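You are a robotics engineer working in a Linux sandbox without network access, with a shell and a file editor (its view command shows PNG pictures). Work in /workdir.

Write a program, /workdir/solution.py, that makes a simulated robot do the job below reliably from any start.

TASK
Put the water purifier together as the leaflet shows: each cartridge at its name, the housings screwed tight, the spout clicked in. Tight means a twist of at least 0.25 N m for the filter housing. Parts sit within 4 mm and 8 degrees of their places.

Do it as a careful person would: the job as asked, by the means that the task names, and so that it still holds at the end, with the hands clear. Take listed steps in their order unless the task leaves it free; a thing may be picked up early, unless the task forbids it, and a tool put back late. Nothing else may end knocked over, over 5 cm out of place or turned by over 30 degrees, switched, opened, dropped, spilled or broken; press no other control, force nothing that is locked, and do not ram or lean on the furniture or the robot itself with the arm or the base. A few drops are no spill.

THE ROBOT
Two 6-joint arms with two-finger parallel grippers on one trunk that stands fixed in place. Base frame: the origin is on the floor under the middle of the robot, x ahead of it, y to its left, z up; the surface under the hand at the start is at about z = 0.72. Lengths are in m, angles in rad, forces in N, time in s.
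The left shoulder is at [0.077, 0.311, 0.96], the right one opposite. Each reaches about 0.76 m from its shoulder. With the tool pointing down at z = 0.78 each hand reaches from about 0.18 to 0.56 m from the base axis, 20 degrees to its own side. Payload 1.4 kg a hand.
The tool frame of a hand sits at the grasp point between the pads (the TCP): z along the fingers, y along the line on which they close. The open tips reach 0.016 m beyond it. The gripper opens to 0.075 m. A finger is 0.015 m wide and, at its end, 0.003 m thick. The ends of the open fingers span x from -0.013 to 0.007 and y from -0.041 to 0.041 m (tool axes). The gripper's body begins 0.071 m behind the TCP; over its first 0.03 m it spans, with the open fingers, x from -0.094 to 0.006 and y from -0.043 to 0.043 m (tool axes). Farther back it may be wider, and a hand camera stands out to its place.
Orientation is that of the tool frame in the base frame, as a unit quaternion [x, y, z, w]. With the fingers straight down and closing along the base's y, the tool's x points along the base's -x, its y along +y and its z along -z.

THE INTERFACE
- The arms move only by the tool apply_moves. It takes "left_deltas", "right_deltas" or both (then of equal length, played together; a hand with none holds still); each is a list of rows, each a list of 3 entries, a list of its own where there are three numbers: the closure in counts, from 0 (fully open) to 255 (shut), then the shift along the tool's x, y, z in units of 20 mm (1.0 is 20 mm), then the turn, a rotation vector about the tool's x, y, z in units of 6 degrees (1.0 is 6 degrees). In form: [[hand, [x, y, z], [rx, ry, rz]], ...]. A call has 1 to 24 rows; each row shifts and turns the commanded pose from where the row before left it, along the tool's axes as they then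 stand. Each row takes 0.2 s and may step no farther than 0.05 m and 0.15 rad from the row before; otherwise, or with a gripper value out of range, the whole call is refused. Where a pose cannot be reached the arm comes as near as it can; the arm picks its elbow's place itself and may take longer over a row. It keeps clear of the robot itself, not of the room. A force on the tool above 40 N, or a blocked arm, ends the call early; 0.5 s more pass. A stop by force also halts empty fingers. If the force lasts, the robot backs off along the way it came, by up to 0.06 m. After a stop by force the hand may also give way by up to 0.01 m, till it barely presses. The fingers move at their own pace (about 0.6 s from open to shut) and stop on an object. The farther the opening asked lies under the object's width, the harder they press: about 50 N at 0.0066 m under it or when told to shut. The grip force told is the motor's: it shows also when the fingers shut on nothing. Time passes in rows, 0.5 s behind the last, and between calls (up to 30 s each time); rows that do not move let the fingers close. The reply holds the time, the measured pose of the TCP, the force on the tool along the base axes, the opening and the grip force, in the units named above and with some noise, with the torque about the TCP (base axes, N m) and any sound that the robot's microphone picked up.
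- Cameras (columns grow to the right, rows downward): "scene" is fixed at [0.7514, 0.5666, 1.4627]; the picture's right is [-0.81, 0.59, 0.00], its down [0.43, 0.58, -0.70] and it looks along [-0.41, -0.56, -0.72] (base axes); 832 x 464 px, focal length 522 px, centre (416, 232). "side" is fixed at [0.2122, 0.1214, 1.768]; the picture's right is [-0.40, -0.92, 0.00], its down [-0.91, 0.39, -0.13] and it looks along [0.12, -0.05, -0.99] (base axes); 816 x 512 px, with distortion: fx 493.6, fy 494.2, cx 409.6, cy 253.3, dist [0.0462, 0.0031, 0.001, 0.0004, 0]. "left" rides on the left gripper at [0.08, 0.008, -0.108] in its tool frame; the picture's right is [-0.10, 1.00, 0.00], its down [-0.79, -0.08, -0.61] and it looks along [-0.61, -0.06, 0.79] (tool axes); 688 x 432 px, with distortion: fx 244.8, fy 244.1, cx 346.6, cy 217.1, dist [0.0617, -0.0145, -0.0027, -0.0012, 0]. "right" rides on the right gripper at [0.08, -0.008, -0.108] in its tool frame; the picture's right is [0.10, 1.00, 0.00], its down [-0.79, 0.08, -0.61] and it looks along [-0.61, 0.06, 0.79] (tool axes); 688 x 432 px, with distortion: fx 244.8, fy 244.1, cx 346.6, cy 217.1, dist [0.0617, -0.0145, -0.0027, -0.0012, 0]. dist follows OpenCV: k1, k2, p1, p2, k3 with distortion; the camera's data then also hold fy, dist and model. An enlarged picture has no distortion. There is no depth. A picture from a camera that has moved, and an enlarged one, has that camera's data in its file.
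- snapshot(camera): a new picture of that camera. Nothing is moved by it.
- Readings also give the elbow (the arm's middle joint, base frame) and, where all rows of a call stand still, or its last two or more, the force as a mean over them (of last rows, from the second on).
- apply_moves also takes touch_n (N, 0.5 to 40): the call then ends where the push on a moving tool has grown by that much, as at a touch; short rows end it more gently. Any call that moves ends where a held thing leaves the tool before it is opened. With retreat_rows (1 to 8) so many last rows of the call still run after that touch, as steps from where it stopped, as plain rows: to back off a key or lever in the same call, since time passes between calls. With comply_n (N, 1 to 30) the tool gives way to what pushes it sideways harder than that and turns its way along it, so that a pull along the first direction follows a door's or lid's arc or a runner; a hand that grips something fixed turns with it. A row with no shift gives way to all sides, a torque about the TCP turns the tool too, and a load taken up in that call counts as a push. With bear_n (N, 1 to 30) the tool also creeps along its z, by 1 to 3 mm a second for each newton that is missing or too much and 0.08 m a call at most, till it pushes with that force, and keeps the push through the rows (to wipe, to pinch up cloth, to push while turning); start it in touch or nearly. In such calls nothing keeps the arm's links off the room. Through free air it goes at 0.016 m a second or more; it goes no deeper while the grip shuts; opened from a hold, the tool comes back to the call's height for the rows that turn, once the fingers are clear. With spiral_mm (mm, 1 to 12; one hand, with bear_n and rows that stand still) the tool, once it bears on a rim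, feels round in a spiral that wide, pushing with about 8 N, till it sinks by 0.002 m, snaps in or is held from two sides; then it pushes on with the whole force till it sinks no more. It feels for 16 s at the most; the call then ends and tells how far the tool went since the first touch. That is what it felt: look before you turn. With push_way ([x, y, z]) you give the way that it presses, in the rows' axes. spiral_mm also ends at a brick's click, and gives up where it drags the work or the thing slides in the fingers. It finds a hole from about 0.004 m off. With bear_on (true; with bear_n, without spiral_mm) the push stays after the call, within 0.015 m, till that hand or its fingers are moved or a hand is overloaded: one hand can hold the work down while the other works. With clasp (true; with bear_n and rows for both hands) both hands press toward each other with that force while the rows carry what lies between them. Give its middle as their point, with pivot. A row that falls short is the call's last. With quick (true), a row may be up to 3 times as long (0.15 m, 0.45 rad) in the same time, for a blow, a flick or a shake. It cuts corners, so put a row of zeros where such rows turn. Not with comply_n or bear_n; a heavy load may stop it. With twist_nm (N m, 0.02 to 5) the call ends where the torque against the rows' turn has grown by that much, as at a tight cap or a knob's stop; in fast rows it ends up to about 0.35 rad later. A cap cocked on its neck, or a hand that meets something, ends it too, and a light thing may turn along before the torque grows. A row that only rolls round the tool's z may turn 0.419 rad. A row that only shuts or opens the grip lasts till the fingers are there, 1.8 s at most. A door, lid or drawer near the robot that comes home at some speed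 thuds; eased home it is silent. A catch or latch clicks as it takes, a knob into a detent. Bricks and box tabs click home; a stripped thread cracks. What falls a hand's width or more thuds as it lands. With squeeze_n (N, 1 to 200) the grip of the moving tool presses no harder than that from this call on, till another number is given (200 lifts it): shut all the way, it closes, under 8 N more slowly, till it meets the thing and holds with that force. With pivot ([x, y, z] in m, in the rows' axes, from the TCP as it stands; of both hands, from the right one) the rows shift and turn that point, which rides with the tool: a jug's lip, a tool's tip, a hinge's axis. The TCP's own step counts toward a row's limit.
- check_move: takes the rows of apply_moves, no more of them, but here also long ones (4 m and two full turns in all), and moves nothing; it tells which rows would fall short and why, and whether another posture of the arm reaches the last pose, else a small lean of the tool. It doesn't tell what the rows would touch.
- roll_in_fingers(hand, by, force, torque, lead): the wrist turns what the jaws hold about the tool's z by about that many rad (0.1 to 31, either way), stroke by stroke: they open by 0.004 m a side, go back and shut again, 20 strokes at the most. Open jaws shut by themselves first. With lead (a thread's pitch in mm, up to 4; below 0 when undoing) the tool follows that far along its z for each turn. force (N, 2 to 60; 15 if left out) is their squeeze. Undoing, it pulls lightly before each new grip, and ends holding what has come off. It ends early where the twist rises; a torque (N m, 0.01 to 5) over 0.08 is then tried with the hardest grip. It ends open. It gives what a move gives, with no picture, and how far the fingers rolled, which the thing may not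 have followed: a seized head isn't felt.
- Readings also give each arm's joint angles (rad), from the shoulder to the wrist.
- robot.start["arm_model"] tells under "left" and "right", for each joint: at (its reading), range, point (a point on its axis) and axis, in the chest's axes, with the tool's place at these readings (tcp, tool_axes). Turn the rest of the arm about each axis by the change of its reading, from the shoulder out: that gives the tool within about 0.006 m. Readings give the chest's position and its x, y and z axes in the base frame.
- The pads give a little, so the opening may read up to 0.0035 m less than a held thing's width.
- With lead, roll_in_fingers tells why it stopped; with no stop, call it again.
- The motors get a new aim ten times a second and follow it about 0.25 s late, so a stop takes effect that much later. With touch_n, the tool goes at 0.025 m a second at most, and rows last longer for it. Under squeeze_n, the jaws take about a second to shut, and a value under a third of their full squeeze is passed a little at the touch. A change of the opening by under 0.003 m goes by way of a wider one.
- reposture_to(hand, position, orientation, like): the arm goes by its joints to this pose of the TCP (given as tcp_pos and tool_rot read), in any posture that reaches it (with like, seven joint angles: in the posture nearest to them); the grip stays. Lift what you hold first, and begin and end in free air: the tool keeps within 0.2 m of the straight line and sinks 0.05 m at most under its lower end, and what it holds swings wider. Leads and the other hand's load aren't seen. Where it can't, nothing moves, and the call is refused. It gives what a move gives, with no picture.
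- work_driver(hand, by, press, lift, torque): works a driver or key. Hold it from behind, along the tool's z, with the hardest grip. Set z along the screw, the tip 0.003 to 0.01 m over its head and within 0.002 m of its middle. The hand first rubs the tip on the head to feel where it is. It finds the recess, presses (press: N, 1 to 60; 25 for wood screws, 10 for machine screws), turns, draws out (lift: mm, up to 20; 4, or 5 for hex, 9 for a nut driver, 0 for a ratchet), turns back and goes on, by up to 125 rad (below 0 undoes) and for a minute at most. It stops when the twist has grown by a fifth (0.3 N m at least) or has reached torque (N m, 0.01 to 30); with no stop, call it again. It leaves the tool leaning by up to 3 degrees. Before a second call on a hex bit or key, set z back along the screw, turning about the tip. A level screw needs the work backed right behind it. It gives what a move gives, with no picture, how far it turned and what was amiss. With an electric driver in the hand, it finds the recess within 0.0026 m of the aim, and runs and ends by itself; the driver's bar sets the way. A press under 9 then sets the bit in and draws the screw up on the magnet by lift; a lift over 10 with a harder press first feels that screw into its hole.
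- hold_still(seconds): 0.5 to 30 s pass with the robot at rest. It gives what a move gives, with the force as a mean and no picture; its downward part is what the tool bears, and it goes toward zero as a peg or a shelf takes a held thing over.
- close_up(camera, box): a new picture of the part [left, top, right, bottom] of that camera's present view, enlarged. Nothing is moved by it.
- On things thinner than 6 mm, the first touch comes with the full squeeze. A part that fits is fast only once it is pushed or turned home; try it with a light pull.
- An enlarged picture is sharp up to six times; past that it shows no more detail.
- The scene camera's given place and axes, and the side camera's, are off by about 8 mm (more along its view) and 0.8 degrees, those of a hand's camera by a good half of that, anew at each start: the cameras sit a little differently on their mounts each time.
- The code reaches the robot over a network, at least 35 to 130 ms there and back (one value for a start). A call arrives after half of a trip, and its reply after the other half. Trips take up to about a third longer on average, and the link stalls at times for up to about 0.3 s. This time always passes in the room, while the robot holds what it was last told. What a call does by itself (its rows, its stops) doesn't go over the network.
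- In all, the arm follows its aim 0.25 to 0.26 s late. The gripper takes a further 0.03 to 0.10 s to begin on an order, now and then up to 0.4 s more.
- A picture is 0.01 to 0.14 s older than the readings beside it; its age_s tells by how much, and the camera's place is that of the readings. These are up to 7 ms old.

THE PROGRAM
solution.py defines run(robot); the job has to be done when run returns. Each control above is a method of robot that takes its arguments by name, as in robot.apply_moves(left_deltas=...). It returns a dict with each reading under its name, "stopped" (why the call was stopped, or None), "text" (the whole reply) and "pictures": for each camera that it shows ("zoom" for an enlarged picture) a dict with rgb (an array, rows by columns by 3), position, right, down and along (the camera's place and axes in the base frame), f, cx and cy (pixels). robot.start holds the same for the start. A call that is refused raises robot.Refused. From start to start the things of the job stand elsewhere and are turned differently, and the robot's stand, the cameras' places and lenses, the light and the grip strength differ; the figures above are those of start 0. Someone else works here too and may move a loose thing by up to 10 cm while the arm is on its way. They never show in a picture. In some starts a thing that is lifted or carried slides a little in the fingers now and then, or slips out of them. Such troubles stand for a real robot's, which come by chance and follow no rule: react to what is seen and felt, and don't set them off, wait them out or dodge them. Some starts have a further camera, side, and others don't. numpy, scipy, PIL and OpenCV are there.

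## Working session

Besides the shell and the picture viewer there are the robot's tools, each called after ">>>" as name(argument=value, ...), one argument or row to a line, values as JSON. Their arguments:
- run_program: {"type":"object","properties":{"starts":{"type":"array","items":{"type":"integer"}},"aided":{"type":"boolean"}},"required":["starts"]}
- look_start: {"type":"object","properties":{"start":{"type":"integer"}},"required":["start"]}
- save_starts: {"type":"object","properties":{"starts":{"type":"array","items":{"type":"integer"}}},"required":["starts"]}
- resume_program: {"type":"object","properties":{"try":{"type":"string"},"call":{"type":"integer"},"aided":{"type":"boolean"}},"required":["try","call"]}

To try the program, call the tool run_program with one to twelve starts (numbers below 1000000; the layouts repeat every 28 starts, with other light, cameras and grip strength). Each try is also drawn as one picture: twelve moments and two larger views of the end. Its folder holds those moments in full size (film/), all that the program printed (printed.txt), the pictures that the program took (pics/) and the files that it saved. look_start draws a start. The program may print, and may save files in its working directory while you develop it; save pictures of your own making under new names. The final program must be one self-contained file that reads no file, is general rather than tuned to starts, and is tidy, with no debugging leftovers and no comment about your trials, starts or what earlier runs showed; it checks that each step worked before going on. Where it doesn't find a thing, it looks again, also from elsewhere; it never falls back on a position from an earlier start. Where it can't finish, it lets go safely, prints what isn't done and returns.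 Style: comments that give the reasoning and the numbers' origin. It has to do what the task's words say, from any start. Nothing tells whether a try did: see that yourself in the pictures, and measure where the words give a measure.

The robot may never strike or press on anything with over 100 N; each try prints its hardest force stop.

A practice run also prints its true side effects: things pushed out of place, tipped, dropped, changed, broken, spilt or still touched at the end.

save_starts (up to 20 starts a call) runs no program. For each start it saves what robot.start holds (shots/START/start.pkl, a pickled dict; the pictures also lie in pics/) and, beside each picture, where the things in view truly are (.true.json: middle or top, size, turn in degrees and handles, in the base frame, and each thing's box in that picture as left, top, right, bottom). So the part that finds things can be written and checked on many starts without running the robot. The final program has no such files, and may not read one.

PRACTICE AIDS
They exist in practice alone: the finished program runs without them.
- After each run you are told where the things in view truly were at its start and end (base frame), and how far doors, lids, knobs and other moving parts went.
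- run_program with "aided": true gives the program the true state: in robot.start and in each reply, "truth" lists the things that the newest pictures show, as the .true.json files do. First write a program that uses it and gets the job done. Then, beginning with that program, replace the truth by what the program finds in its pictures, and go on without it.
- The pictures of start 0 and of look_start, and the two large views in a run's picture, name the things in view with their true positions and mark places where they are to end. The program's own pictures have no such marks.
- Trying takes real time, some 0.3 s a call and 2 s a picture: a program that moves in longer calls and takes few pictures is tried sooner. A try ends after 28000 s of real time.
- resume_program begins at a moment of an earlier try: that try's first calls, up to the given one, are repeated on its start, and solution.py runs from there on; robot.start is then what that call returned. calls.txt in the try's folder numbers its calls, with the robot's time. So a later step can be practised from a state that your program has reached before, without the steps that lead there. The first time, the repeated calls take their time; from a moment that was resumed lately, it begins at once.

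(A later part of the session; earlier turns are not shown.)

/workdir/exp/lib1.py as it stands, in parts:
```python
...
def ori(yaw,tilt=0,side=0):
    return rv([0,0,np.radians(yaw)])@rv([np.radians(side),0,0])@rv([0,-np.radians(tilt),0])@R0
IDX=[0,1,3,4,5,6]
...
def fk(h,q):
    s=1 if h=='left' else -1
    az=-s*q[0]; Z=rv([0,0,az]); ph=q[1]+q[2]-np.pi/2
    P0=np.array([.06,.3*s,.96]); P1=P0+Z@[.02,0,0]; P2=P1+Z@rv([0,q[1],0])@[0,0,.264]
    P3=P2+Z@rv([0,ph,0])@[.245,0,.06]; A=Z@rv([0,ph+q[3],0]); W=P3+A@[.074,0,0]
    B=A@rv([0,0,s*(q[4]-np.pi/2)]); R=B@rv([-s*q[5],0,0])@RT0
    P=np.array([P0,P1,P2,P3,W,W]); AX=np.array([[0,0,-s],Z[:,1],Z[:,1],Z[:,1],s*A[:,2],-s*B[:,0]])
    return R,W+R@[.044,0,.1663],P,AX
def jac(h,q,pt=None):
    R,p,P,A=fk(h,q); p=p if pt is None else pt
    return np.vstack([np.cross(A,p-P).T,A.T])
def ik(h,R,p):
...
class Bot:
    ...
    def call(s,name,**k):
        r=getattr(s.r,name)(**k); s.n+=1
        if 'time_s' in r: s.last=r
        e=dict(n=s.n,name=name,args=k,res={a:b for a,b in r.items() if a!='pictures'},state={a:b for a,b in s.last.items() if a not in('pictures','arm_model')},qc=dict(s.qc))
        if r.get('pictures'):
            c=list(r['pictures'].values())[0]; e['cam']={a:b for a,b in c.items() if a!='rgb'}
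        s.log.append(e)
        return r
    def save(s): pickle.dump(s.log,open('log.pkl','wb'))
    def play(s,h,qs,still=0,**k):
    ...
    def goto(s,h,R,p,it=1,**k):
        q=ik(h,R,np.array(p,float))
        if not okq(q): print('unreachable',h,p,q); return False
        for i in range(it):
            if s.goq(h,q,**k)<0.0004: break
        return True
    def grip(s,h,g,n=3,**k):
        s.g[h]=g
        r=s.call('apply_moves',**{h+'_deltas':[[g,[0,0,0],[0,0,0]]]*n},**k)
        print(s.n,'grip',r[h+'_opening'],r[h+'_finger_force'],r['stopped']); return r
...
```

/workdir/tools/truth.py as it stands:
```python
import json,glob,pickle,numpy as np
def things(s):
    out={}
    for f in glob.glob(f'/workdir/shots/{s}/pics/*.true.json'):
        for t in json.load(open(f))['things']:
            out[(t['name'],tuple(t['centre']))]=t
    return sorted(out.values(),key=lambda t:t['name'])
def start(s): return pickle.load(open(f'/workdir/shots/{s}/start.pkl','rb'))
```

```bash
cd /workdir; cat > exp/e5.py <<'E'
def run(robot):
    b=Bot(robot); h='right'
    def show(tag):
        r=b.last; print(b.n,tag,'lag',np.round((b.qc[h]-b.q(h))*1e3,1),'p',r[h+'_tcp_pos'],'F',r[h+'_wrist_force'],r[h+'_torque'],r['time_s'],r['stopped'])
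    b.goto(h,ori(25,30),[.29,-.17,.97]); b.grip(h,255)
    for R,p in((ori(25,30),[.30,-.175,.75]),(ori(25,0,25),[.29,-.16,.75])):
        b.goto(h,R,np.array(p)+[0,0,.08]); b.goto(h,R,p,still=2); show('above')
        for i in range(7):
            Rc,pc=fk(h,b.qc[h])[:2]; b.play(h,[ik(h,Rc,pc-[0,0,.008])],2); show('press')
        b.goto(h,R,np.array(p)+[0,0,.03],still=2)
    R,p=ori(25,0),np.array([.29,-.17,.77])
    b.goto(h,R,p,still=2); show('above')
    def probe(tag):
        q0=b.q(h); b.qc[h]=q0.copy(); Rc,pc=fk(h,q0)[:2]
        qa=ik(h,Rc,pc+[0,0,.06]); s=np.array([1,1,-1,1,1,1])*.05
        b.play(h,[(q0+qa)/2,qa,qa-s,qa-s,qa-s/2,qa],3); l1=b.qc[h]-b.q(h)
        b.play(h,[qa+s,qa+s,qa+s/2,qa],3); l2=b.qc[h]-b.q(h); print(tag,'aim offset',-(l1+l2)/2*1e3,'band',(l1-l2)/2*1e3)
    r=b.call('apply_moves',right_deltas=[[255,[0,0,.5],[0,0,0]]]*8,touch_n=5); show('touch'); print(r['text'].split('\n')[-3:],[l for l in r['text'].split('\n') if ':' not in l[:32]])
    probe('after touch')
    q=ik(h,R,p); r=b.call('reposture_to',hand=h,position=list(p),orientation=list(Rot.from_matrix(R).as_quat()),like=list(np.insert(q,2,0))); b.qc[h]=q; show('repost')
    qa=q;s=np.array([1,1,-1,1,1,1])*.05
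    b.play(h,[qa-s,qa-s,qa-s/2,qa],3); l1=b.qc[h]-b.q(h)
    b.play(h,[qa+s,qa+s,qa+s/2,qa],3); l2=b.qc[h]-b.q(h); print('aim offset',-(l1+l2)/2*1e3,'band',(l1-l2)/2*1e3)
    b.goto(h,R,[.29,-.17,.745],still=2)
    r=b.call('apply_moves',right_deltas=[[255,[0,0,0],[0,0,0]]]*8,bear_n=6); show('bear'); print([l for l in r['text'].split('\n') if not l.startswith(('left','right','chest'))])
    probe('after bear')
    b.save()
E
cat exp/lib1.py exp/e5.py > solution.py
```

```text
(no output)
```

>>> run_program(
  starts=[7],
  aided=true,
)

```text
start 7: the program ran to its end; ended at 50 s after 33 calls; force stops 3, the hardest at 44 N; side effects: none; picture: runs/010_start7/film.png
truly, at the start (base frame, m): purifier base middle [0.405, -0.059, 0.745], turned -93.0 degrees; seal ring middle [0.287, 0.155, 0.738], turned -90.0 degrees; sediment cartridge middle [0.344, 0.377, 0.77], turned -95.0 degrees; end plug middle [0.251, -0.056, 0.733], turned -115.0 degrees; seal ring middle [0.375, 0.156, 0.738], turned -90.0 degrees; carbon cartridge middle [0.502, 0.309, 0.778], turned 40.0 degrees; end plug middle [0.208, 0.014, 0.732], turned 129.0 degrees; seal ring middle [0.465, 0.156, 0.738], turned -90.0 degrees; mineral cartridge middle [0.221, 0.074, 0.738], turned 82.0 degrees; end plug middle [0.383, 0.254, 0.741], turned 70.0 degrees; filter housing middle [0.269, -0.331, 0.794], turned -134.0 degrees; filter housing middle [0.392, -0.302, 0.794], turned 141.0 degrees; filter housing middle [0.5, -0.372, 0.794], turned 89.0 degrees; purifier spout middle [0.297, -0.447, 0.834], turned -84.0 degrees; cartridge board middle [0.375, 0.22, 0.731], turned -90.0 degrees; housing board middle [0.389, -0.387, 0.736], turned -84.0 degrees
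truly, at the end (base frame, m): purifier base middle [0.405, -0.059, 0.745], turned -93.0 degrees; seal ring middle [0.287, 0.155, 0.738], turned -90.0 degrees; sediment cartridge middle [0.344, 0.377, 0.77], turned -95.0 degrees; end plug middle [0.251, -0.056, 0.733], turned -115.0 degrees; seal ring middle [0.375, 0.156, 0.738], turned -90.0 degrees; carbon cartridge middle [0.502, 0.309, 0.778], turned 40.0 degrees; end plug middle [0.208, 0.014, 0.732], turned 129.0 degrees; seal ring middle [0.465, 0.156, 0.738], turned -90.0 degrees; mineral cartridge middle [0.221, 0.074, 0.738], turned 82.0 degrees; end plug middle [0.383, 0.254, 0.741], turned 70.0 degrees; filter housing middle [0.269, -0.331, 0.794], turned -134.0 degrees; filter housing middle [0.392, -0.302, 0.794], turned 141.0 degrees; filter housing middle [0.5, -0.372, 0.794], turned 89.0 degrees; purifier spout middle [0.297, -0.447, 0.834], turned -84.0 degrees; housing board middle [0.389, -0.387, 0.736], turned -84.0 degrees; cartridge board middle [0.375, 0.22, 0.731], turned -90.0 degrees
9, -0.04] 24.7 None
20 press lag [  10.3  219.1  -37.  -166.4   18.2  -10.8] p [0.2685, -0.1639, 0.7347] F [-0.3, -5.7, 20.7] [0.04, -0.24, -0.04] 25.9 None
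21 press lag [  18.3  235.9  -35.1 -200.1   30.5  -10.8] p [0.2684, -0.1639, 0.7343] F [1.9, -9.4, 25.9] [0.05, -0.35, -0.06] 27.0 None
22 right e [  34.3923 -192.0392   -8.8252   81.5175   75.5829   12.1776] left [  4.4186 -39.331  -15.505  -23.658   -1.2146  -1.883 ] lag [  2.2983 120.7216  -9.246  -79.8576   5.0045  14.6961] mm [-17.4274  -6.7633  -9.1488] F [2.8, 0.5, -2.0]
23 right e [200.9517 -85.1551  29.8798 -83.3917 431.2131 207.8707] left [ -9.9436 -20.8597  19.7256 -11.0518  -3.0484  -1.0751] lag [  -7.6453   99.8619    8.3879 -122.7184    1.9562   13.621 ] mm [ 0.464   2.7493 -2.1553] F [3.5, 1.4, -1.7]
23 above lag [  -7.6   99.9    8.4 -122.7    2.    13.6] p [0.2905, -0.1672, 0.7678] F [3.5, 1.4, -1.7] [-0.01, 0.12, 0.05] 30.3 None
24 touch lag [ -6.8   8.5 -12.8  37.3   2.4  11.8] p [0.2995, -0.1623, 0.7357] F [0.4, 0.7, 2.7] [0.0, -0.04, 0.01] 33.1 stopped in row 6 (right hand): the force on the tool changed by as much as was asked; the commanded pose now lies on the row's line, as far along as the tool got
['chest axes: [[1.0, 0.0, 0.0], [0.0, 1.0, 0.0], [0.0, 0.0, 1.0]]', 'stops so far: 3, the hardest at 44 N', "stopped in row 6 (right hand): the force on the tool changed by as much as was asked; the commanded pose now lies on the row's line, as far along as the tool got"] ["right joints allow a turn about the tool's z of: [2.094, -2.269]"]
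after touch aim offset [2.3363 4.3251 0.9853 2.9975 3.2996 1.0444] band [  8.2746  22.421  -15.484   15.5651  16.9343  12.8844]
27 repost lag [ -6.7  20.9  10.9 -30.4 -16.2 -12. ] p [0.2913, -0.1697, 0.7779] F [-0.1, 0.4, 1.8] [-0.09, 0.03, -0.05] 38.3 None
aim offset [-1.5668  4.1585 -2.2543  2.1817  1.0561 -0.4345] band [  4.0481  23.261  -16.4482  16.3829  13.285   12.4263]
30 right e [  -2.4813   50.7662   33.9518 -111.9996  -14.3411  -11.9918] left [ 10.9277 -50.1181  16.2145  -0.6916  14.0309   0.9192] lag [  -5.0837  104.8084   24.6024 -123.41    -12.0126  -10.8174] mm [ -3.2185  -2.4006 -10.4145] F [-1.4, -0.3, 29.7]
31 bear lag [  -3.4  109.2   23.7 -124.7  -11.8   -9.9] p [0.2872, -0.1726, 0.7356] F [2.9, 2.5, 8.1] [-0.03, 0.0, -0.04] 45.8 None
['time_s: 45.8', 'stops so far: 3, the hardest at 44 N']
after bear aim offset [ -5.3485   9.1898  32.4757 -31.254  -11.3064 -11.052 ] band [  5.166   22.7543 -16.5954  16.2389  14.4022  12.0285]
```

```bash
cd /workdir; grep -v " right e " runs/010_start7/printed.txt | cut -c1-220
```

```text
2 grip 0.0001 38.8 None
4 above lag [ -5.    9.8   6.8 -17.4 -12.6  16.6] p [0.3065, -0.1718, 0.7523] F [-0.1, 1.7, 3.0] [-0.1, 0.0, 0.01] 6.2 None
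5 press lag [ -5.3  13.5   8.3 -18.3 -12.4  14.5] p [0.3075, -0.171, 0.7454] F [-0.8, 1.8, 2.5] [-0.11, 0.05, 0.02] 7.3 None
6 press lag [ -5.5  18.5   8.5 -24.5 -12.3  12.5] p [0.3075, -0.1708, 0.7379] F [0.5, 0.3, 3.4] [-0.12, 0.03, 0.01] 8.5 None
STOP stopped in row 3 (right hand): the force on the tool passed its limit at 40 N (the readings are from after the stop); the commanded pose is now the measured one ["right joints allow a turn about the tool's z of: [0.
7 press lag [ -7.1  34.9   4.1 -39.1  -9.5  12.6] p [0.3058, -0.1707, 0.7322] F [0.0, 0.7, 0.5] [0.0, 0.01, 0.01] 9.6 stopped in row 3 (right hand): the force on the tool passed its limit at 40 N (the readings are from a
8 press lag [ -7.2  81.    1.4 -82.   -9.4  10.5] p [0.3057, -0.1706, 0.7317] F [-5.1, -2.3, 17.5] [-0.04, 0.09, -0.01] 10.8 None
STOP stopped in row 3 (right hand): the force on the tool passed its limit at 43 N (the readings are from after the stop); the commanded pose is now the measured one ["right joints allow a turn about the tool's z of: [0.
9 press lag [ -7.8 126.3 -16.5 -94.3  -9.1  12.5] p [0.3055, -0.1705, 0.7317] F [-4.0, -0.3, 7.5] [-0.08, 0.0, -0.03] 11.8 stopped in row 3 (right hand): the force on the tool passed its limit at 43 N (the readings are f
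10 press lag [  -8.7  174.4  -21.9 -137.    -9.7   10.6] p [0.3054, -0.1704, 0.7316] F [-7.5, -5.0, 21.9] [-0.05, 0.09, 0.02] 13.0 None
STOP stopped in row 3 (right hand): the force on the tool passed its limit at 44 N (the readings are from after the stop); the commanded pose is now the measured one ["right joints allow a turn about the tool's z of: [0.
11 press lag [  -6.6  219.6  -40.6 -150.9   -7.8   10.6] p [0.3054, -0.1707, 0.7316] F [-3.2, -1.1, 7.4] [-0.09, -0.06, -0.05] 14.1 stopped in row 3 (right hand): the force on the tool passed its limit at 44 N (the readi
14 above lag [ -16.   154.9  -11.3 -111.7  -26.   -11.7] p [0.2669, -0.1648, 0.7614] F [0.2, 0.5, 1.5] [-0.08, 0.04, 0.01] 18.8 None
15 press lag [ -15.7  161.4  -15.6 -107.8  -26.   -10.7] p [0.2685, -0.1644, 0.7544] F [0.4, 1.6, 2.4] [-0.08, 0.04, -0.05] 20.0 None
16 press lag [ -14.7  160.8  -20.2 -103.5  -25.5  -10.9] p [0.2687, -0.1644, 0.7458] F [0.2, 0.3, 1.8] [-0.09, 0.08, -0.01] 21.1 None
17 press lag [ -15.3  163.7  -26.3 -101.   -25.1   -9. ] p [0.2684, -0.1643, 0.7381] F [-0.8, 0.6, 2.7] [-0.1, 0.07, -0.05] 22.3 None
18 press lag [  -9.5  181.6  -32.9 -113.2  -16.7   -8.8] p [0.2687, -0.1644, 0.7353] F [-0.4, -0.4, 6.5] [-0.06, 0.04, -0.06] 23.5 None
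19 press lag [   1.4  202.3  -39.4 -133.6    5.8   -8.7] p [0.2683, -0.1638, 0.735] F [-0.5, -3.3, 14.5] [-0.01, -0.09, -0.04] 24.7 None
20 press lag [  10.3  219.1  -37.  -166.4   18.2  -10.8] p [0.2685, -0.1639, 0.7347] F [-0.3, -5.7, 20.7] [0.04, -0.24, -0.04] 25.9 None
21 press lag [  18.3  235.9  -35.1 -200.1   30.5  -10.8] p [0.2684, -0.1639, 0.7343] F [1.9, -9.4, 25.9] [0.05, -0.35, -0.06] 27.0 None
23 above lag [  -7.6   99.9    8.4 -122.7    2.    13.6] p [0.2905, -0.1672, 0.7678] F [3.5, 1.4, -1.7] [-0.01, 0.12, 0.05] 30.3 None
24 touch lag [ -6.8   8.5 -12.8  37.3   2.4  11.8] p [0.2995, -0.1623, 0.7357] F [0.4, 0.7, 2.7] [0.0, -0.04, 0.01] 33.1 stopped in row 6 (right hand): the force on the tool changed by as much as was asked; the commanded
['chest axes: [[1.0, 0.0, 0.0], [0.0, 1.0, 0.0], [0.0, 0.0, 1.0]]', 'stops so far: 3, the hardest at 44 N', "stopped in row 6 (right hand): the force on the tool changed by as much as was asked; the commanded pose now li
after touch aim offset [2.3363 4.3251 0.9853 2.9975 3.2996 1.0444] band [  8.2746  22.421  -15.484   15.5651  16.9343  12.8844]
27 repost lag [ -6.7  20.9  10.9 -30.4 -16.2 -12. ] p [0.2913, -0.1697, 0.7779] F [-0.1, 0.4, 1.8] [-0.09, 0.03, -0.05] 38.3 None
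aim offset [-1.5668  4.1585 -2.2543  2.1817  1.0561 -0.4345] band [  4.0481  23.261  -16.4482  16.3829  13.285   12.4263]
31 bear lag [  -3.4  109.2   23.7 -124.7  -11.8   -9.9] p [0.2872, -0.1726, 0.7356] F [2.9, 2.5, 8.1] [-0.03, 0.0, -0.04] 45.8 None
['time_s: 45.8', 'stops so far: 3, the hardest at 44 N']
after bear aim offset [ -5.3485   9.1898  32.4757 -31.254  -11.3064 -11.052 ] band [  5.166   22.7543 -16.5954  16.2389  14.4022  12.0285]
```

```bash
cd /workdir; export OMP_NUM_THREADS=1; python3 - <<'E'
import sys,pickle; sys.path.insert(0,'/workdir/exp')
from lib1 import *
L=pickle.load(open(f'/workdir/runs/007_start7/log.pkl','rb')); h='right'
for l in L[1:]:
    if l['name']!='apply_moves' or l['n']<33: continue
    r=l['res']; q=np.array(r[h+'_joint angles'])[IDX]
    print(l['n'],np.round((l['qc'][h]-q)*1e3),r[h+'_tcp_pos'],r[h+'_wrist_force'],r[h+'_torque'],np.round(jac(h,q)[2]*14,2))
E
```

```text
35 [ -2. -97. -57.  74.  19. -11.] [0.4115, -0.0558, 0.7811] [-1.2, -0.9, -14.8] [0.04, -0.19, -0.02] [ 0.   -5.68 -2.7   0.56  0.46  0.03]
38 [ -6. -85.  -5.  38.  21.  15.] [0.3524, -0.1118, 0.7929] [4.7, 2.9, -12.0] [0.02, -0.04, 0.05] [ 0.   -4.59 -2.3   0.68  0.19  0.01]
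39 [  5. -85. -43.  69.  21. -10.] [0.3524, -0.1103, 0.7936] [-0.1, 0.7, -13.8] [0.05, -0.14, -0.04] [ 0.   -4.6  -2.31  0.68  0.19  0.01]
43 [-6.  1.  7. 25. 19.  8.] [0.3578, -0.1077, 0.7689] [2.0, 1.4, 0.8] [0.11, 0.4, 0.13] [ 0.   -4.67 -2.26  0.57  0.19  0.  ]
44 [ -5.  29. -19.  17.  21. -20.] [0.3582, -0.1075, 0.7685] [-4.4, -3.0, 1.6] [0.42, 0.15, -0.08] [ 0.   -4.69 -2.28  0.55  0.19  0.  ]
45 [ -5.  23. -17.  13.  16. -11.] [0.358, -0.1096, 0.7677] [-4.1, -2.4, 1.0] [0.07, -0.02, -0.03] [ 0.   -4.67 -2.25  0.58  0.2   0.  ]
46 [  6. -29. -15.  20.  14.  10.] [0.3586, -0.1077, 0.87] [-0.5, -1.0, -3.0] [0.09, 0.0, 0.03] [ 0.   -4.69 -2.8   0.56  0.2   0.  ]
```

```bash
cd /workdir; cat runs/006_start0/pics/063_zoom.json; echo; cat runs/006_start0/pics/062_right.json; echo; export OMP_NUM_THREADS=1; python3 - <<'E'
import sys,pickle; sys.path.insert(0,'/workdir/exp'); sys.path.insert(0,'/workdir/tools')
from lib1 import *
from truth import *
for s in [0,1,2,3,4,5,6,7,8,9,10,11,12,13,28,35]:
    S=start(s); o=[]
    for h in('left','right'):
        q=np.array(S[h+'_joint angles'])[IDX]; R,p=fk(h,q)[:2]; c=S['pictures'][h]
        o+=[np.round(p,3),np.round(R.T@(np.array(c['position'])-p),4),np.round(R.T@np.array(c['along']),3),round(c['f'],1)]
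    print(s,S['chest position'],*o)
print(R.T@np.array([c['right'],c['down'],c['along']]).T)
E
```

```text
{"position": [0.1112, -0.5286, 1.0628], "right": [-0.715, 0.6977, -0.045], "down": [0.299, 0.3633, 0.8824], "along": [0.6319, 0.6174, -0.4684], "f": 569.6, "cx": 353.4, "cy": 328.4, "age_s": 0.029}
{"position": [0.1098, -0.5282, 1.0633], "right": [-0.7094, 0.7036, -0.0396], "down": [0.3093, 0.3614, 0.8796], "along": [0.6333, 0.6118, -0.474], "f": 244.8, "cx": 346.6, "cy": 217.1, "fy": 244.1, "dist": [0.0617, -0.0145, -0.0027, -0.0012, 0], "model": "radial", "age_s": 0.039}
0 [0.0003, -0.0001, 0.9601] [0.266 0.454 0.976] [ 0.0794  0.0076 -0.1091] [-0.609 -0.061  0.791] 244.8 [ 0.317 -0.114  0.952] [ 0.0797 -0.0081 -0.108 ] [-0.608  0.058  0.792] 244.8
1 [-0.0001, 0.0001, 0.9601] [0.375 0.446 0.952] [ 0.0808  0.0078 -0.109 ] [-0.61  -0.059  0.79 ] 244.8 [ 0.36  -0.244  0.952] [ 0.0801 -0.0077 -0.1078] [-0.609  0.059  0.791] 244.8
2 [0.0, 0.0001, 0.9601] [0.268 0.456 1.006] [ 0.0806  0.0077 -0.1088] [-0.608 -0.061  0.792] 244.8 [ 0.351 -0.187  0.951] [ 0.0799 -0.008  -0.1081] [-0.61   0.058  0.79 ] 244.8
3 [0.0001, -0.0, 0.9601] [0.242 0.483 0.994] [ 0.0795  0.0077 -0.1084] [-0.609 -0.059  0.791] 244.8 [ 0.311 -0.128  0.989] [ 0.0795 -0.0077 -0.1078] [-0.611  0.06   0.79 ] 244.8
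4 [0.0001, 0.0, 0.9599] [0.261 0.461 0.984] [ 0.0795  0.0074 -0.109 ] [-0.61 -0.06  0.79] 244.8 [ 0.357 -0.164  0.953] [ 0.0798 -0.0084 -0.1079] [-0.61   0.059  0.79 ] 244.8
5 [-0.0, -0.0001, 0.9599] [0.264 0.582 0.955] [ 0.0795  0.0083 -0.1085] [-0.61  -0.058  0.791] 244.8 [ 0.293 -0.412  0.948] [ 0.0795 -0.0074 -0.1077] [-0.61   0.061  0.79 ] 244.8
6 [-0.0001, -0.0001, 0.9599] [0.318 0.233 0.951] [ 0.08    0.0082 -0.1089] [-0.609 -0.06   0.791] 244.8 [ 0.269 -0.027  0.992] [ 0.0798 -0.0077 -0.1078] [-0.609  0.059  0.791] 244.8
7 [0.0, 0.0001, 0.9602] [0.313 0.126 0.952] [ 0.0802  0.0082 -0.1089] [-0.611 -0.063  0.789] 244.8 [ 0.297 -0.158  0.988] [ 0.0802 -0.0075 -0.1082] [-0.609  0.061  0.791] 244.8
8 [-0.0001, 0.0001, 0.9599] [0.315 0.288 0.95 ] [ 0.08    0.0073 -0.1088] [-0.61  -0.061  0.79 ] 244.8 [ 0.268 -0.038  0.952] [ 0.08   -0.0077 -0.1079] [-0.609  0.058  0.791] 244.8
9 [-0.0001, 0.0001, 0.96] [0.358 0.165 0.953] [ 0.0803  0.0074 -0.1087] [-0.609 -0.059  0.791] 244.8 [ 0.279 -0.434  0.949] [ 0.0803 -0.0079 -0.1077] [-0.608  0.059  0.791] 244.8
10 [-0.0001, -0.0, 0.96] [0.291 0.271 0.98 ] [ 0.0791  0.0085 -0.1085] [-0.61 -0.06  0.79] 244.8 [ 0.302 -0.383  0.947] [ 0.0797 -0.0078 -0.1078] [-0.61   0.061  0.79 ] 244.8
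11 [0.0002, -0.0, 0.9599] [ 0.274 -0.007  0.954] [ 0.0796  0.0072 -0.1086] [-0.608 -0.059  0.792] 244.8 [ 0.31  -0.314  0.951] [ 0.0798 -0.0078 -0.1079] [-0.608  0.059  0.792] 244.8
12 [0.0, 0.0001, 0.9601] [0.344 0.502 0.954] [ 0.0796  0.0081 -0.1088] [-0.61  -0.058  0.79 ] 244.8 [ 0.335 -0.216  0.973] [ 0.0797 -0.0075 -0.1076] [-0.609  0.061  0.791] 244.8
13 [-0.0002, 0.0001, 0.9599] [0.296 0.155 1.018] [ 0.0795  0.0079 -0.1088] [-0.61 -0.06  0.79] 244.8 [ 0.322 -0.094  0.952] [ 0.0798 -0.0074 -0.1078] [-0.61   0.061  0.79 ] 244.8
28 [0.0001, -0.0001, 0.9598] [0.332 0.516 0.953] [ 0.08    0.0073 -0.1089] [-0.612 -0.058  0.788] 244.8 [ 0.297 -0.16   0.999] [ 0.0802 -0.008  -0.1082] [-0.612  0.06   0.789] 244.8
35 [0.0, 0.0001, 0.9601] [0.255 0.105 1.011] [ 0.0798  0.0075 -0.1085] [-0.61  -0.059  0.79 ] 244.8 [ 0.361 -0.165  0.952] [ 0.0775 -0.0077 -0.1048] [-0.609  0.06   0.79 ] 244.8
[[ 0.0977 -0.7868 -0.6095]
 [ 0.9953  0.0771  0.0598]
 [-0.0001 -0.6123  0.7905]]
```

```bash
mkdir -p /workdir/src && cd /workdir && cat > src/00_head.py <<'E'
"""Put the water purifier together: seal rings, cartridges, end plugs, housings, spout."""
import itertools
import math

import cv2
import numpy as np

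X, Y, Z = np.eye(3)
TABLE = 0.72


class Trouble(Exception):
    """A step did not work out; the text says which."""


# ---------------------------------------------------------------- geometry
# A pose is a 4 x 4 matrix. Lengths are in m and angles in rad.

def turn(vector):
    return cv2.Rodrigues(np.asarray(vector, float))[0]


def turn_vector(rot):
    sine = np.array([rot[2, 1] - rot[1, 2], rot[0, 2] - rot[2, 0], rot[1, 0] - rot[0, 1]]) / 2
    size, cosine = length(sine), (rot[0, 0] + rot[1, 1] + rot[2, 2] - 1) / 2
    if size < 1e-6:
        return sine if cosine > 0 else cv2.Rodrigues(np.array(rot[:3, :3]))[0].ravel()
    return sine * math.atan2(size, cosine) / size


def about_x(a):
    c, s = math.cos(a), math.sin(a)
    return np.array([[1, 0, 0], [0, c, -s], [0, s, c]])


def about_y(a):
    c, s = math.cos(a), math.sin(a)
    return np.array([[c, 0, s], [0, 1, 0], [-s, 0, c]])


def about_z(a):
    c, s = math.cos(a), math.sin(a)
    return np.array([[c, -s, 0], [s, c, 0], [0, 0, 1]])


def pose(rot=np.eye(3), at=(0, 0, 0)):
    out = np.eye(4)
    out[:3, :3], out[:3, 3] = rot, at
    return out


def inverse(frame):
    return pose(frame[:3, :3].T, -frame[:3, :3].T @ frame[:3, 3])


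def carry(frame, points):
    return np.asarray(points, float) @ frame[:3, :3].T + frame[:3, 3]


def shifted(frame, by):
    return pose(frame[:3, :3], frame[:3, 3] + by)


def nudged(frame, step):
    """The frame turned about its own origin by step[:3] and shifted by step[3:]."""
    return pose(turn(step[:3]) @ frame[:3, :3], frame[:3, 3] + step[3:])


def difference(a, b):
    """The step that takes b to a."""
    return np.concatenate([turn_vector(a[:3, :3] @ b[:3, :3].T), a[:3, 3] - b[:3, 3]])


def length(vector):
    return math.sqrt(vector @ vector)


def unit(vectors):
    vectors = np.asarray(vectors, float)
    return vectors / (np.linalg.norm(vectors, axis=-1, keepdims=True) + 1e-12)


def cross(a, b):
    """Cross product along the last axis; much faster than numpy's on small arrays."""
    return a[..., [1, 2, 0]] * b[..., [2, 0, 1]] - a[..., [2, 0, 1]] * b[..., [1, 2, 0]]


def heading(vector):
    return math.atan2(vector[1], vector[0])


def wrapped(angle):
    return (angle + math.pi) % (2 * math.pi) - math.pi


def hand_axes(yaw, tilt=0.0):
    """Fingers down, then tilted towards the heading yaw; the camera is on the side behind them."""
    return about_z(yaw) @ about_y(-tilt) @ np.diag([-1.0, 1.0, -1.0])


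E
cat > src/10_arm.py <<'E'
# ---------------------------------------------------------------- the arms
# Link lengths and joint ranges are those of robot.start["arm_model"]. The joints are: swing,
# shoulder, elbow, wrist pitch, wrist yaw, roll (the third of the seven readings is a dummy).

SIDE = {"left": 1, "right": -1}
LOW = np.array([-2.583, -1.536, 0.035, -1.536, 0.035, -2.059])
HIGH = np.array([3.019, 2.059, 3.054, 1.536, 3.107, 2.059])
UPPER_ARM, FOREARM, WRIST_LINK = 0.264, np.array([0.245, 0, 0.06]), 0.074
WRIST_TO_TCP = np.array([0.044, 0, 0.1663])
TOOL_AT_REST = about_y(math.pi / 2)
# A joint acts as a spring (N m/rad, from its lag under a known load) with dry friction: it comes
# to rest about this far (rad) behind its aim.
STIFFNESS = np.array([80.0, 80, 80, 10, 10, 10])
FRICTION_LAG = np.array([0.006, 0.027, 0.019, 0.019, 0.015, 0.014])
FULL_OPENING = 0.075


def shoulder(side):
    return np.array([0.06, 0.3 * side, 0.96])


def forward(side, q):
    """Tool pose, and a point on and the direction of each joint's axis."""
    swing, pitch = about_z(-side * q[0]), q[1] + q[2] - math.pi / 2
    root = shoulder(side)
    top = root + 0.02 * swing[:, 0]
    elbow = top + swing @ about_y(q[1])[:, 2] * UPPER_ARM
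    cuff = elbow + swing @ about_y(pitch) @ FOREARM
    bent = swing @ about_y(pitch + q[3])
    wrist = cuff + WRIST_LINK * bent[:, 0]
    turned = bent @ about_z(side * (q[4] - math.pi / 2))
    rot = turned @ about_x(-side * q[5]) @ TOOL_AT_REST
    across = swing[:, 1]
    axes = np.array([-side * Z, across, across, across, side * bent[:, 2], -side * turned[:, 0]])
    return pose(rot, wrist + rot @ WRIST_TO_TCP), np.array([root, top, elbow, cuff, wrist, wrist]), axes


def backward(side, tool):
    """Joint angles for a tool pose with the elbow up, or None if it is too far."""
    wrist = tool[:3, 3] - tool[:3, :3] @ WRIST_TO_TCP - shoulder(side)
    swing = heading(wrist)
    local = about_z(-swing) @ tool[:3, :3] @ TOOL_AT_REST.T
    yaw = math.asin(max(-1.0, min(1.0, local[1, 0])))
    pitch, roll = math.atan2(-local[2, 0], local[0, 0]), math.atan2(-local[1, 2], local[1, 1])
    out = math.hypot(wrist[0], wrist[1]) - 0.02 - WRIST_LINK * math.cos(pitch)
    up = wrist[2] + WRIST_LINK * math.sin(pitch)
    fore = length(FOREARM)
    cosine = (out * out + up * up - UPPER_ARM ** 2 - fore ** 2) / (2 * UPPER_ARM * fore)
    if abs(cosine) > 1:
        return None
    bend = math.acos(cosine)
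    lift = math.atan2(out, up) - math.atan2(fore * math.sin(bend), UPPER_ARM + fore * cosine)
    elbow = bend + math.atan2(FOREARM[2], FOREARM[0])
    return np.array([-side * swing, lift, elbow, pitch - lift - elbow + math.pi / 2,
                     math.pi / 2 + side * yaw, -side * roll])


def jacobian(side, q, point=None):
    """Turn (rows 0 to 2) and shift (rows 3 to 5) of a point on the tool for each joint."""
    tool, origins, axes = forward(side, q)
    point = tool[:3, 3] if point is None else point
    return np.vstack([axes.T, cross(axes, point - origins).T])


def within_limits(q, margin=0.07):
    """Leaves room for the aim to lead the joint, and keeps the elbow from stretching out."""
    return q is not None and (q > LOW + margin).all() and (q < HIGH - margin).all() and q[2] > 0.45 + margin


class Arm:
    """Moves one arm by joint angles, leading each joint by its friction lag."""

    def __init__(self, link, name):
        self.link, self.name, self.side = link, name, SIDE[name]
        self.closure = 0
        self.aim = self.q
        self.lag_up, self.lag_down = FRICTION_LAG.copy(), -FRICTION_LAG
        self.pulse_boost = np.zeros((2, 6))

    def reading(self, what):
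        return self.link.readings[self.name + "_" + what]

    @property
    def opening(self):
        return self.reading("opening")

    @property
    def q(self):
        """The joint readings have three decimals, the TCP four: refine the one by the other."""
        q = np.delete(self.reading("joint angles"), 2)
        shift = jacobian(self.side, q)[3:]
        error = self.reading("tcp_pos") - forward(self.side, q)[0][:3, 3]
        return q + shift.T @ np.linalg.solve(shift @ shift.T + 0.03 * np.eye(3), error)

    def slack(self):
        """Offset of the aim at which friction holds a joint equally well both ways."""
        return (self.lag_up + self.lag_down) / 2

    def rows(self, aims):
        rows, here = [], forward(self.side, self.aim)[0]
        for aim in aims:
            there = forward(self.side, aim)[0]
            step = inverse(here) @ there
            rows.append([self.closure, (step[:3, 3] / 0.02).tolist(), (turn_vector(step) / math.radians(6)).tolist()])
            here = there
        return rows

    def stride(self, a, b):
        step = difference(forward(self.side, a)[0], forward(self.side, b)[0])
        return length(step[3:]), length(step[:3])

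    def lead(self, path, pace, force=None):
        """Aims, one a row, that take the joints along the path and make the tool exert the force."""
        here = self.q
        dense = []
        for a, b in zip([here] + list(path), path):
            far, turned = self.stride(a, b)
            count = max(1, math.ceil(max(far / pace, turned / min(0.12, 5 * pace), np.abs(b - a).max() / 0.2)))
            dense += [a + (b - a) * (k + 1) / count for k in range(count)]
        if pace > 0.01:
            # Ease out, so that inertia does not carry the joints past their usual lag.
            before = dense[-2] if len(dense) > 1 else here
            dense[-1:] = [before + (dense[-1] - before) * share for share in (0.55, 0.85, 1)]
        half = (self.lag_up - self.lag_down) / 2
        way = np.clip((self.aim - here - self.slack()) / half, -0.5, 0.5)
        aims, last = [], self.aim
        for k, q in enumerate(dense):
            ahead = dense[min(k + 3, len(dense) - 1)] - (dense[k - 1] if k else here)
            way = np.where(np.abs(ahead) > 0.0015, np.sign(ahead), way)
            aim = q + self.slack() + way * half
            if force is not None:
                aim = aim + jacobian(self.side, q)[3:].T @ force / STIFFNESS
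            aims += self.ramp(last, aim)
            last = aims[-1]
        return aims

    def ramp(self, start, aim):
        """Aims from start to aim that keep within the 0.05 m and 0.15 rad of a row."""
        aim = np.clip(aim, LOW + 0.005, HIGH - 0.005)
        for count in itertools.count(1):
            aims = [start + (aim - start) * (k + 1) / count for k in range(count)]
            if all(far < 0.049 and turned < 0.147 for far, turned in map(self.stride, [start] + aims, aims)):
                return aims

    def follow(self, path, pace=0.036, force=None, rest=1):
        """Go through a list of joint vectors, at most pace (m) a row."""
        start = self.q
        aims = self.lead(path, pace, force)
        self.link.play({self: aims + aims[-1:] * rest})
        if force is None and rest:
            self.learn_lag(path[-1] - (path[-2] if len(path) > 1 else start))

    def learn_lag(self, last_step):
        """Friction differs between arms, so follow the lag of joints that have just slid."""
        lag = self.aim - self.q
        for known, way in ((self.lag_up, 1), (self.lag_down, -1)):
            slid = (way * last_step > 0.02) & (np.abs(lag - known) < 0.012)
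            known[slid] += 0.3 * (lag - known)[slid]

    def settle(self, goal, point, tolerance=0.0005, tries=6):
        """Bring a point of the tool (read frame) to where the joint vector goal has it.

        Under a steady aim a joint breaks loose with a jump of 5 to 10 mrad, some mm at the tool. A
        pulse of one row moves it by as little as 1 mrad and leaves no tension behind.
        """
        weights = np.array([0.04, 0.04, 0.02, 1, 1, 0.4])
        for _ in range(tries):
            q = self.q
            effect = weights[:, None] * jacobian(self.side, q, point)
            error = effect @ (goal - q)
            if length(error) < tolerance:
                return True
            free = np.ones(6, bool)
            for _ in range(3):
                part = effect * free
                step = np.linalg.solve(part.T @ part + 0.002 * np.eye(6), part.T @ error)
                free &= np.abs(step) > min(0.0008, np.abs(step).max() / 2)
            step *= free
            if np.abs(step).max() > 0.014:
                self.follow([goal], rest=2)
            else:
                self.pulse(step)
        return False

    def pulse(self, step):
        q, way = self.q, np.sign(step)
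        half, which = (self.lag_up - self.lag_down) / 2, ((way > 0).astype(int), np.arange(6))
        size = half * (1.55 + self.pulse_boost[which]) + 2.2 * np.abs(step)
        rest = q + self.slack()
        self.link.play({self: [rest + way * size, rest + 0.5 * step]}, quick=True)
        short = (np.abs(step) - way * (self.q - q)) * np.abs(way)
        self.pulse_boost[which] = np.clip(self.pulse_boost[which] + np.clip(short / half, -0.25, 0.25), -0.4, 1.0)

    def relax(self):
        """Take the tension out of the joints without moving them."""
        self.link.play({self: self.ramp(self.aim, self.q + self.slack())})

    def set_opening(self, opening, squeeze=200):
        self.closure = int(round(255 * (1 - min(opening, FULL_OPENING) / FULL_OPENING)))
        self.link.play({self: [self.aim] * 2}, squeeze_n=squeeze)

    def resync(self):
        """After a call that ended early the aim is unknown; reposture_to sets it absolutely."""
        q = self.q
        tool = forward(self.side, q)[0]
        vector = turn_vector(tool)
        angle = length(vector)
        self.link.call("reposture_to", hand=self.name, position=tool[:3, 3].tolist(),
                       orientation=[*(unit(vector) * math.sin(angle / 2)), math.cos(angle / 2)],
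                       like=np.insert(q, 2, 0).tolist())
        self.aim = q


class Stopped(Trouble):
    """A move ended before its last row."""


class Link:
    """The connection to the robot and its newest readings."""

    def __init__(self, robot):
        self.robot, self.readings = robot, robot.start

    def call(self, name, **arguments):
        reply = getattr(self.robot, name)(**arguments)
        if "time_s" in reply:
            self.readings = reply
        return reply

    def play(self, aims, **options):
        """Play a list of aims for one arm or for both."""
        count = max(map(len, aims.values()))
        aims = {arm: own + own[-1:] * (count - len(own)) for arm, own in aims.items()}
        for first in range(0, count, 24):
            part = {arm: own[first:first + 24] for arm, own in aims.items()}
            reply = self.call("apply_moves", **{arm.name + "_deltas": arm.rows(own) for arm, own in part.items()},
                              **options)
            for arm, own in part.items():
                arm.aim = own[-1]
            if reply["stopped"] or "out of reach" in reply["text"]:
                for arm in part:
                    if "commanded pose is now the measured one" in reply["text"]:
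                        arm.aim = arm.q
                    else:
                        arm.resync()
                raise Stopped(reply["stopped"] or "a pose was out of reach")


E
cat > tools/harness.py <<'E'
# ---- development harness (not part of the final program)
import pickle as _pk, time as _tm
np.set_printoptions(precision=4,suppress=True,linewidth=200)
def _strip(r):
    r=dict(r)
    if r.get('pictures'): r['pictures']={k:{a:b for a,b in c.items() if a!='rgb'} for k,c in r['pictures'].items()}
    return r
class Rec:
    def __init__(s,robot):
        s._r=robot; s.start=robot.start; s.Refused=robot.Refused; s.log=[dict(n=0,name='start',res=_strip(robot.start))]; s.t0=_tm.time()
    def __getattr__(s,name):
        if name.startswith('_'): raise AttributeError(name)
        def f(**k):
            t=_tm.time()
            try: r=getattr(s._r,name)(**k)
            except s.Refused as e:
                s.log.append(dict(n=len(s.log),name=name,args=k,refused=str(e))); raise
            s.log.append(dict(n=len(s.log),name=name,args=k,res=_strip(r),wall=_tm.time()-t,t=t-s.t0)); return r
        return f
    def save(s): _pk.dump(s.log,open('log.pkl','wb'))
E
cat > exp/s1.py <<'E'
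def survey_poses(side):
    out=[]
    for az,r,z,tilt,yaw in ((25,.27,1.02,5,0),(0,.24,1.02,0,0),(-5,.40,1.0,12,-65),(-40,.27,1.02,0,0),(-35,.42,1.0,12,70)):
        a=math.radians(az)*side
        p=shoulder(side)*[1,1,0]+[r*math.cos(a),r*math.sin(a),z]
        R=about_z(a)@about_y(-math.radians(tilt))@hand_axes(math.radians(yaw)*side)
        out.append(backward(side,pose(R,p))); assert within_limits(out[-1]),(az,out[-1])
    return out if side>0 else out[::-1]
def run(robot):
    robot=Rec(robot)
    try:
        link=Link(robot); arms=[Arm(link,n) for n in SIDE]
        P={a:survey_poses(a.side) for a in arms}
        for k in range(5):
            paths={a:[P[a][k]] for a in arms}
            if k==0:
                for a in arms: paths[a].insert(0,a.q-[0,.17,0,-.1,0,0])
            aims={a:a.lead(paths[a],.04) for a in arms}
            link.play({a:v+v[-1:]*2 for a,v in aims.items()})
            for a in arms: link.call('close_up',camera=a.name,box=[40,0,648,382])
        print('wall',_tm.time()-robot.t0)
    finally: robot.save()
E
cat src/00_head.py src/10_arm.py tools/harness.py exp/s1.py > solution.py; export OMP_NUM_THREADS=1; python3 -c "
from solution import *
for q in survey_poses(1): print(q,forward(1,q)[0][:3,3])
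for q in survey_poses(-1): print(q,forward(-1,q)[0][:3,3])
"
```

```text
Traceback (most recent call last):
  File "<string>", line 3, in <module>
    for q in survey_poses(1): print(q,forward(1,q)[0][:3,3])
             ~~~~~~~~~~~~^^^
  File "/workdir/solution.py", line 375, in survey_poses
    out.append(backward(side,pose(R,p))); assert within_limits(out[-1]),(az,out[-1])
                                                 ~~~~~~~~~~~~~^^^^^^^^^
AssertionError: (0, array([-0.    ,  0.0547,  1.6102,  1.4766,  1.5708,  0.    ]))
```

```bash
cd /workdir; export OMP_NUM_THREADS=1; python3 -c "
from solution import *
print('z \\\\ r',*['%7.2f'%r for r in np.arange(.15,.7,.05)])
for z in (.74,.8,.85,.9,.95,1.0,1.05,1.1,1.15):
    o=[]
    for r in np.arange(.15,.7,.05):
        t=[t for t in range(-60,121,3) if within_limits(backward(1,pose(hand_axes(0,math.radians(t)),[.06+r,.3,z])))]
        o.append('%3d:%3d'%(t[0],t[-1]) if t else '   -   ')
    print('%.2f '%z,*o)
"
sed -i 's/((25,.27,1.02,5,0),(0,.24,1.02,0,0),(-5,.40,1.0,12,-65),(-40,.27,1.02,0,0),(-35,.42,1.0,12,70))/((25,.27,1.01,6,0),(0,.22,1.01,3,0),(-5,.40,1.0,12,-65),(-40,.27,1.01,5,0),(-35,.42,1.0,14,70))/' exp/s1.py;  cat src/00_head.py src/10_arm.py tools/harness.py exp/s1.py > solution.py;python3 -c "
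from solution import *
for q in survey_poses(1): print(q,forward(1,q)[0][:3,3])"
```

```text
z \ r    0.15    0.20    0.25    0.30    0.35    0.40    0.45    0.50    0.55    0.60    0.65
0.74  -60: 15 -60: 27 -48: 39 -39: 54 -30: 60 -18: 63  -9: 69   6: 75  15: 81  27: 87  42: 99
0.80  -60: 24 -54: 33 -42: 42 -33: 57 -24: 66 -15: 69  -6: 75   6: 78  18: 84  30: 90  42: 99
0.85  -57: 39 -45: 42 -36: 51 -27: 60 -21: 72 -12: 75  -3: 81   9: 84  21: 90  33: 96  45:102
0.90  -42: 51 -33: 57 -27: 60 -21: 66 -12: 78  -6: 84   3: 87  12: 90  24: 93  36: 99  45:105
0.95  -24: 54 -21: 66 -15: 72  -9: 75  -6: 87   0: 90   9: 93  18: 96  30: 99  39:102  51:108
1.00    0: 63  -3: 72  -3: 84   0: 87   3: 96   9: 99  15: 99  24:102  33:105  45:108  54:114
1.05   18: 69  12: 81   9: 96  12: 96  12:108  18:105  24:105  30:108  42:111  51:114  60:120
1.10   30: 75  24: 90  21:108  21:111  24:114  27:114  30:114  39:114  48:117  57:120  66:120
1.15   42: 75  36: 99  33:120  33:120  33:120  36:120  42:120  48:120  57:120  66:120  75:120
[-0.4363  0.0691  1.6218  1.346   1.5708  0.    ] [0.3047 0.4141 1.01  ]
[-0.     -0.0728  1.7687  1.3934  1.5708  0.    ] [0.28 0.3  1.01]
[ 0.1908  0.3907  1.2817  1.2608  1.5923 -1.0331] [0.4585 0.2651 1.    ]
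[0.6981 0.0852 1.6059 1.3633 1.5708 0.    ] [0.2668 0.1264 1.01  ]
[0.5064 0.4261 1.2399 1.2325 1.5456 1.1204] [0.404  0.0591 1.    ]
```

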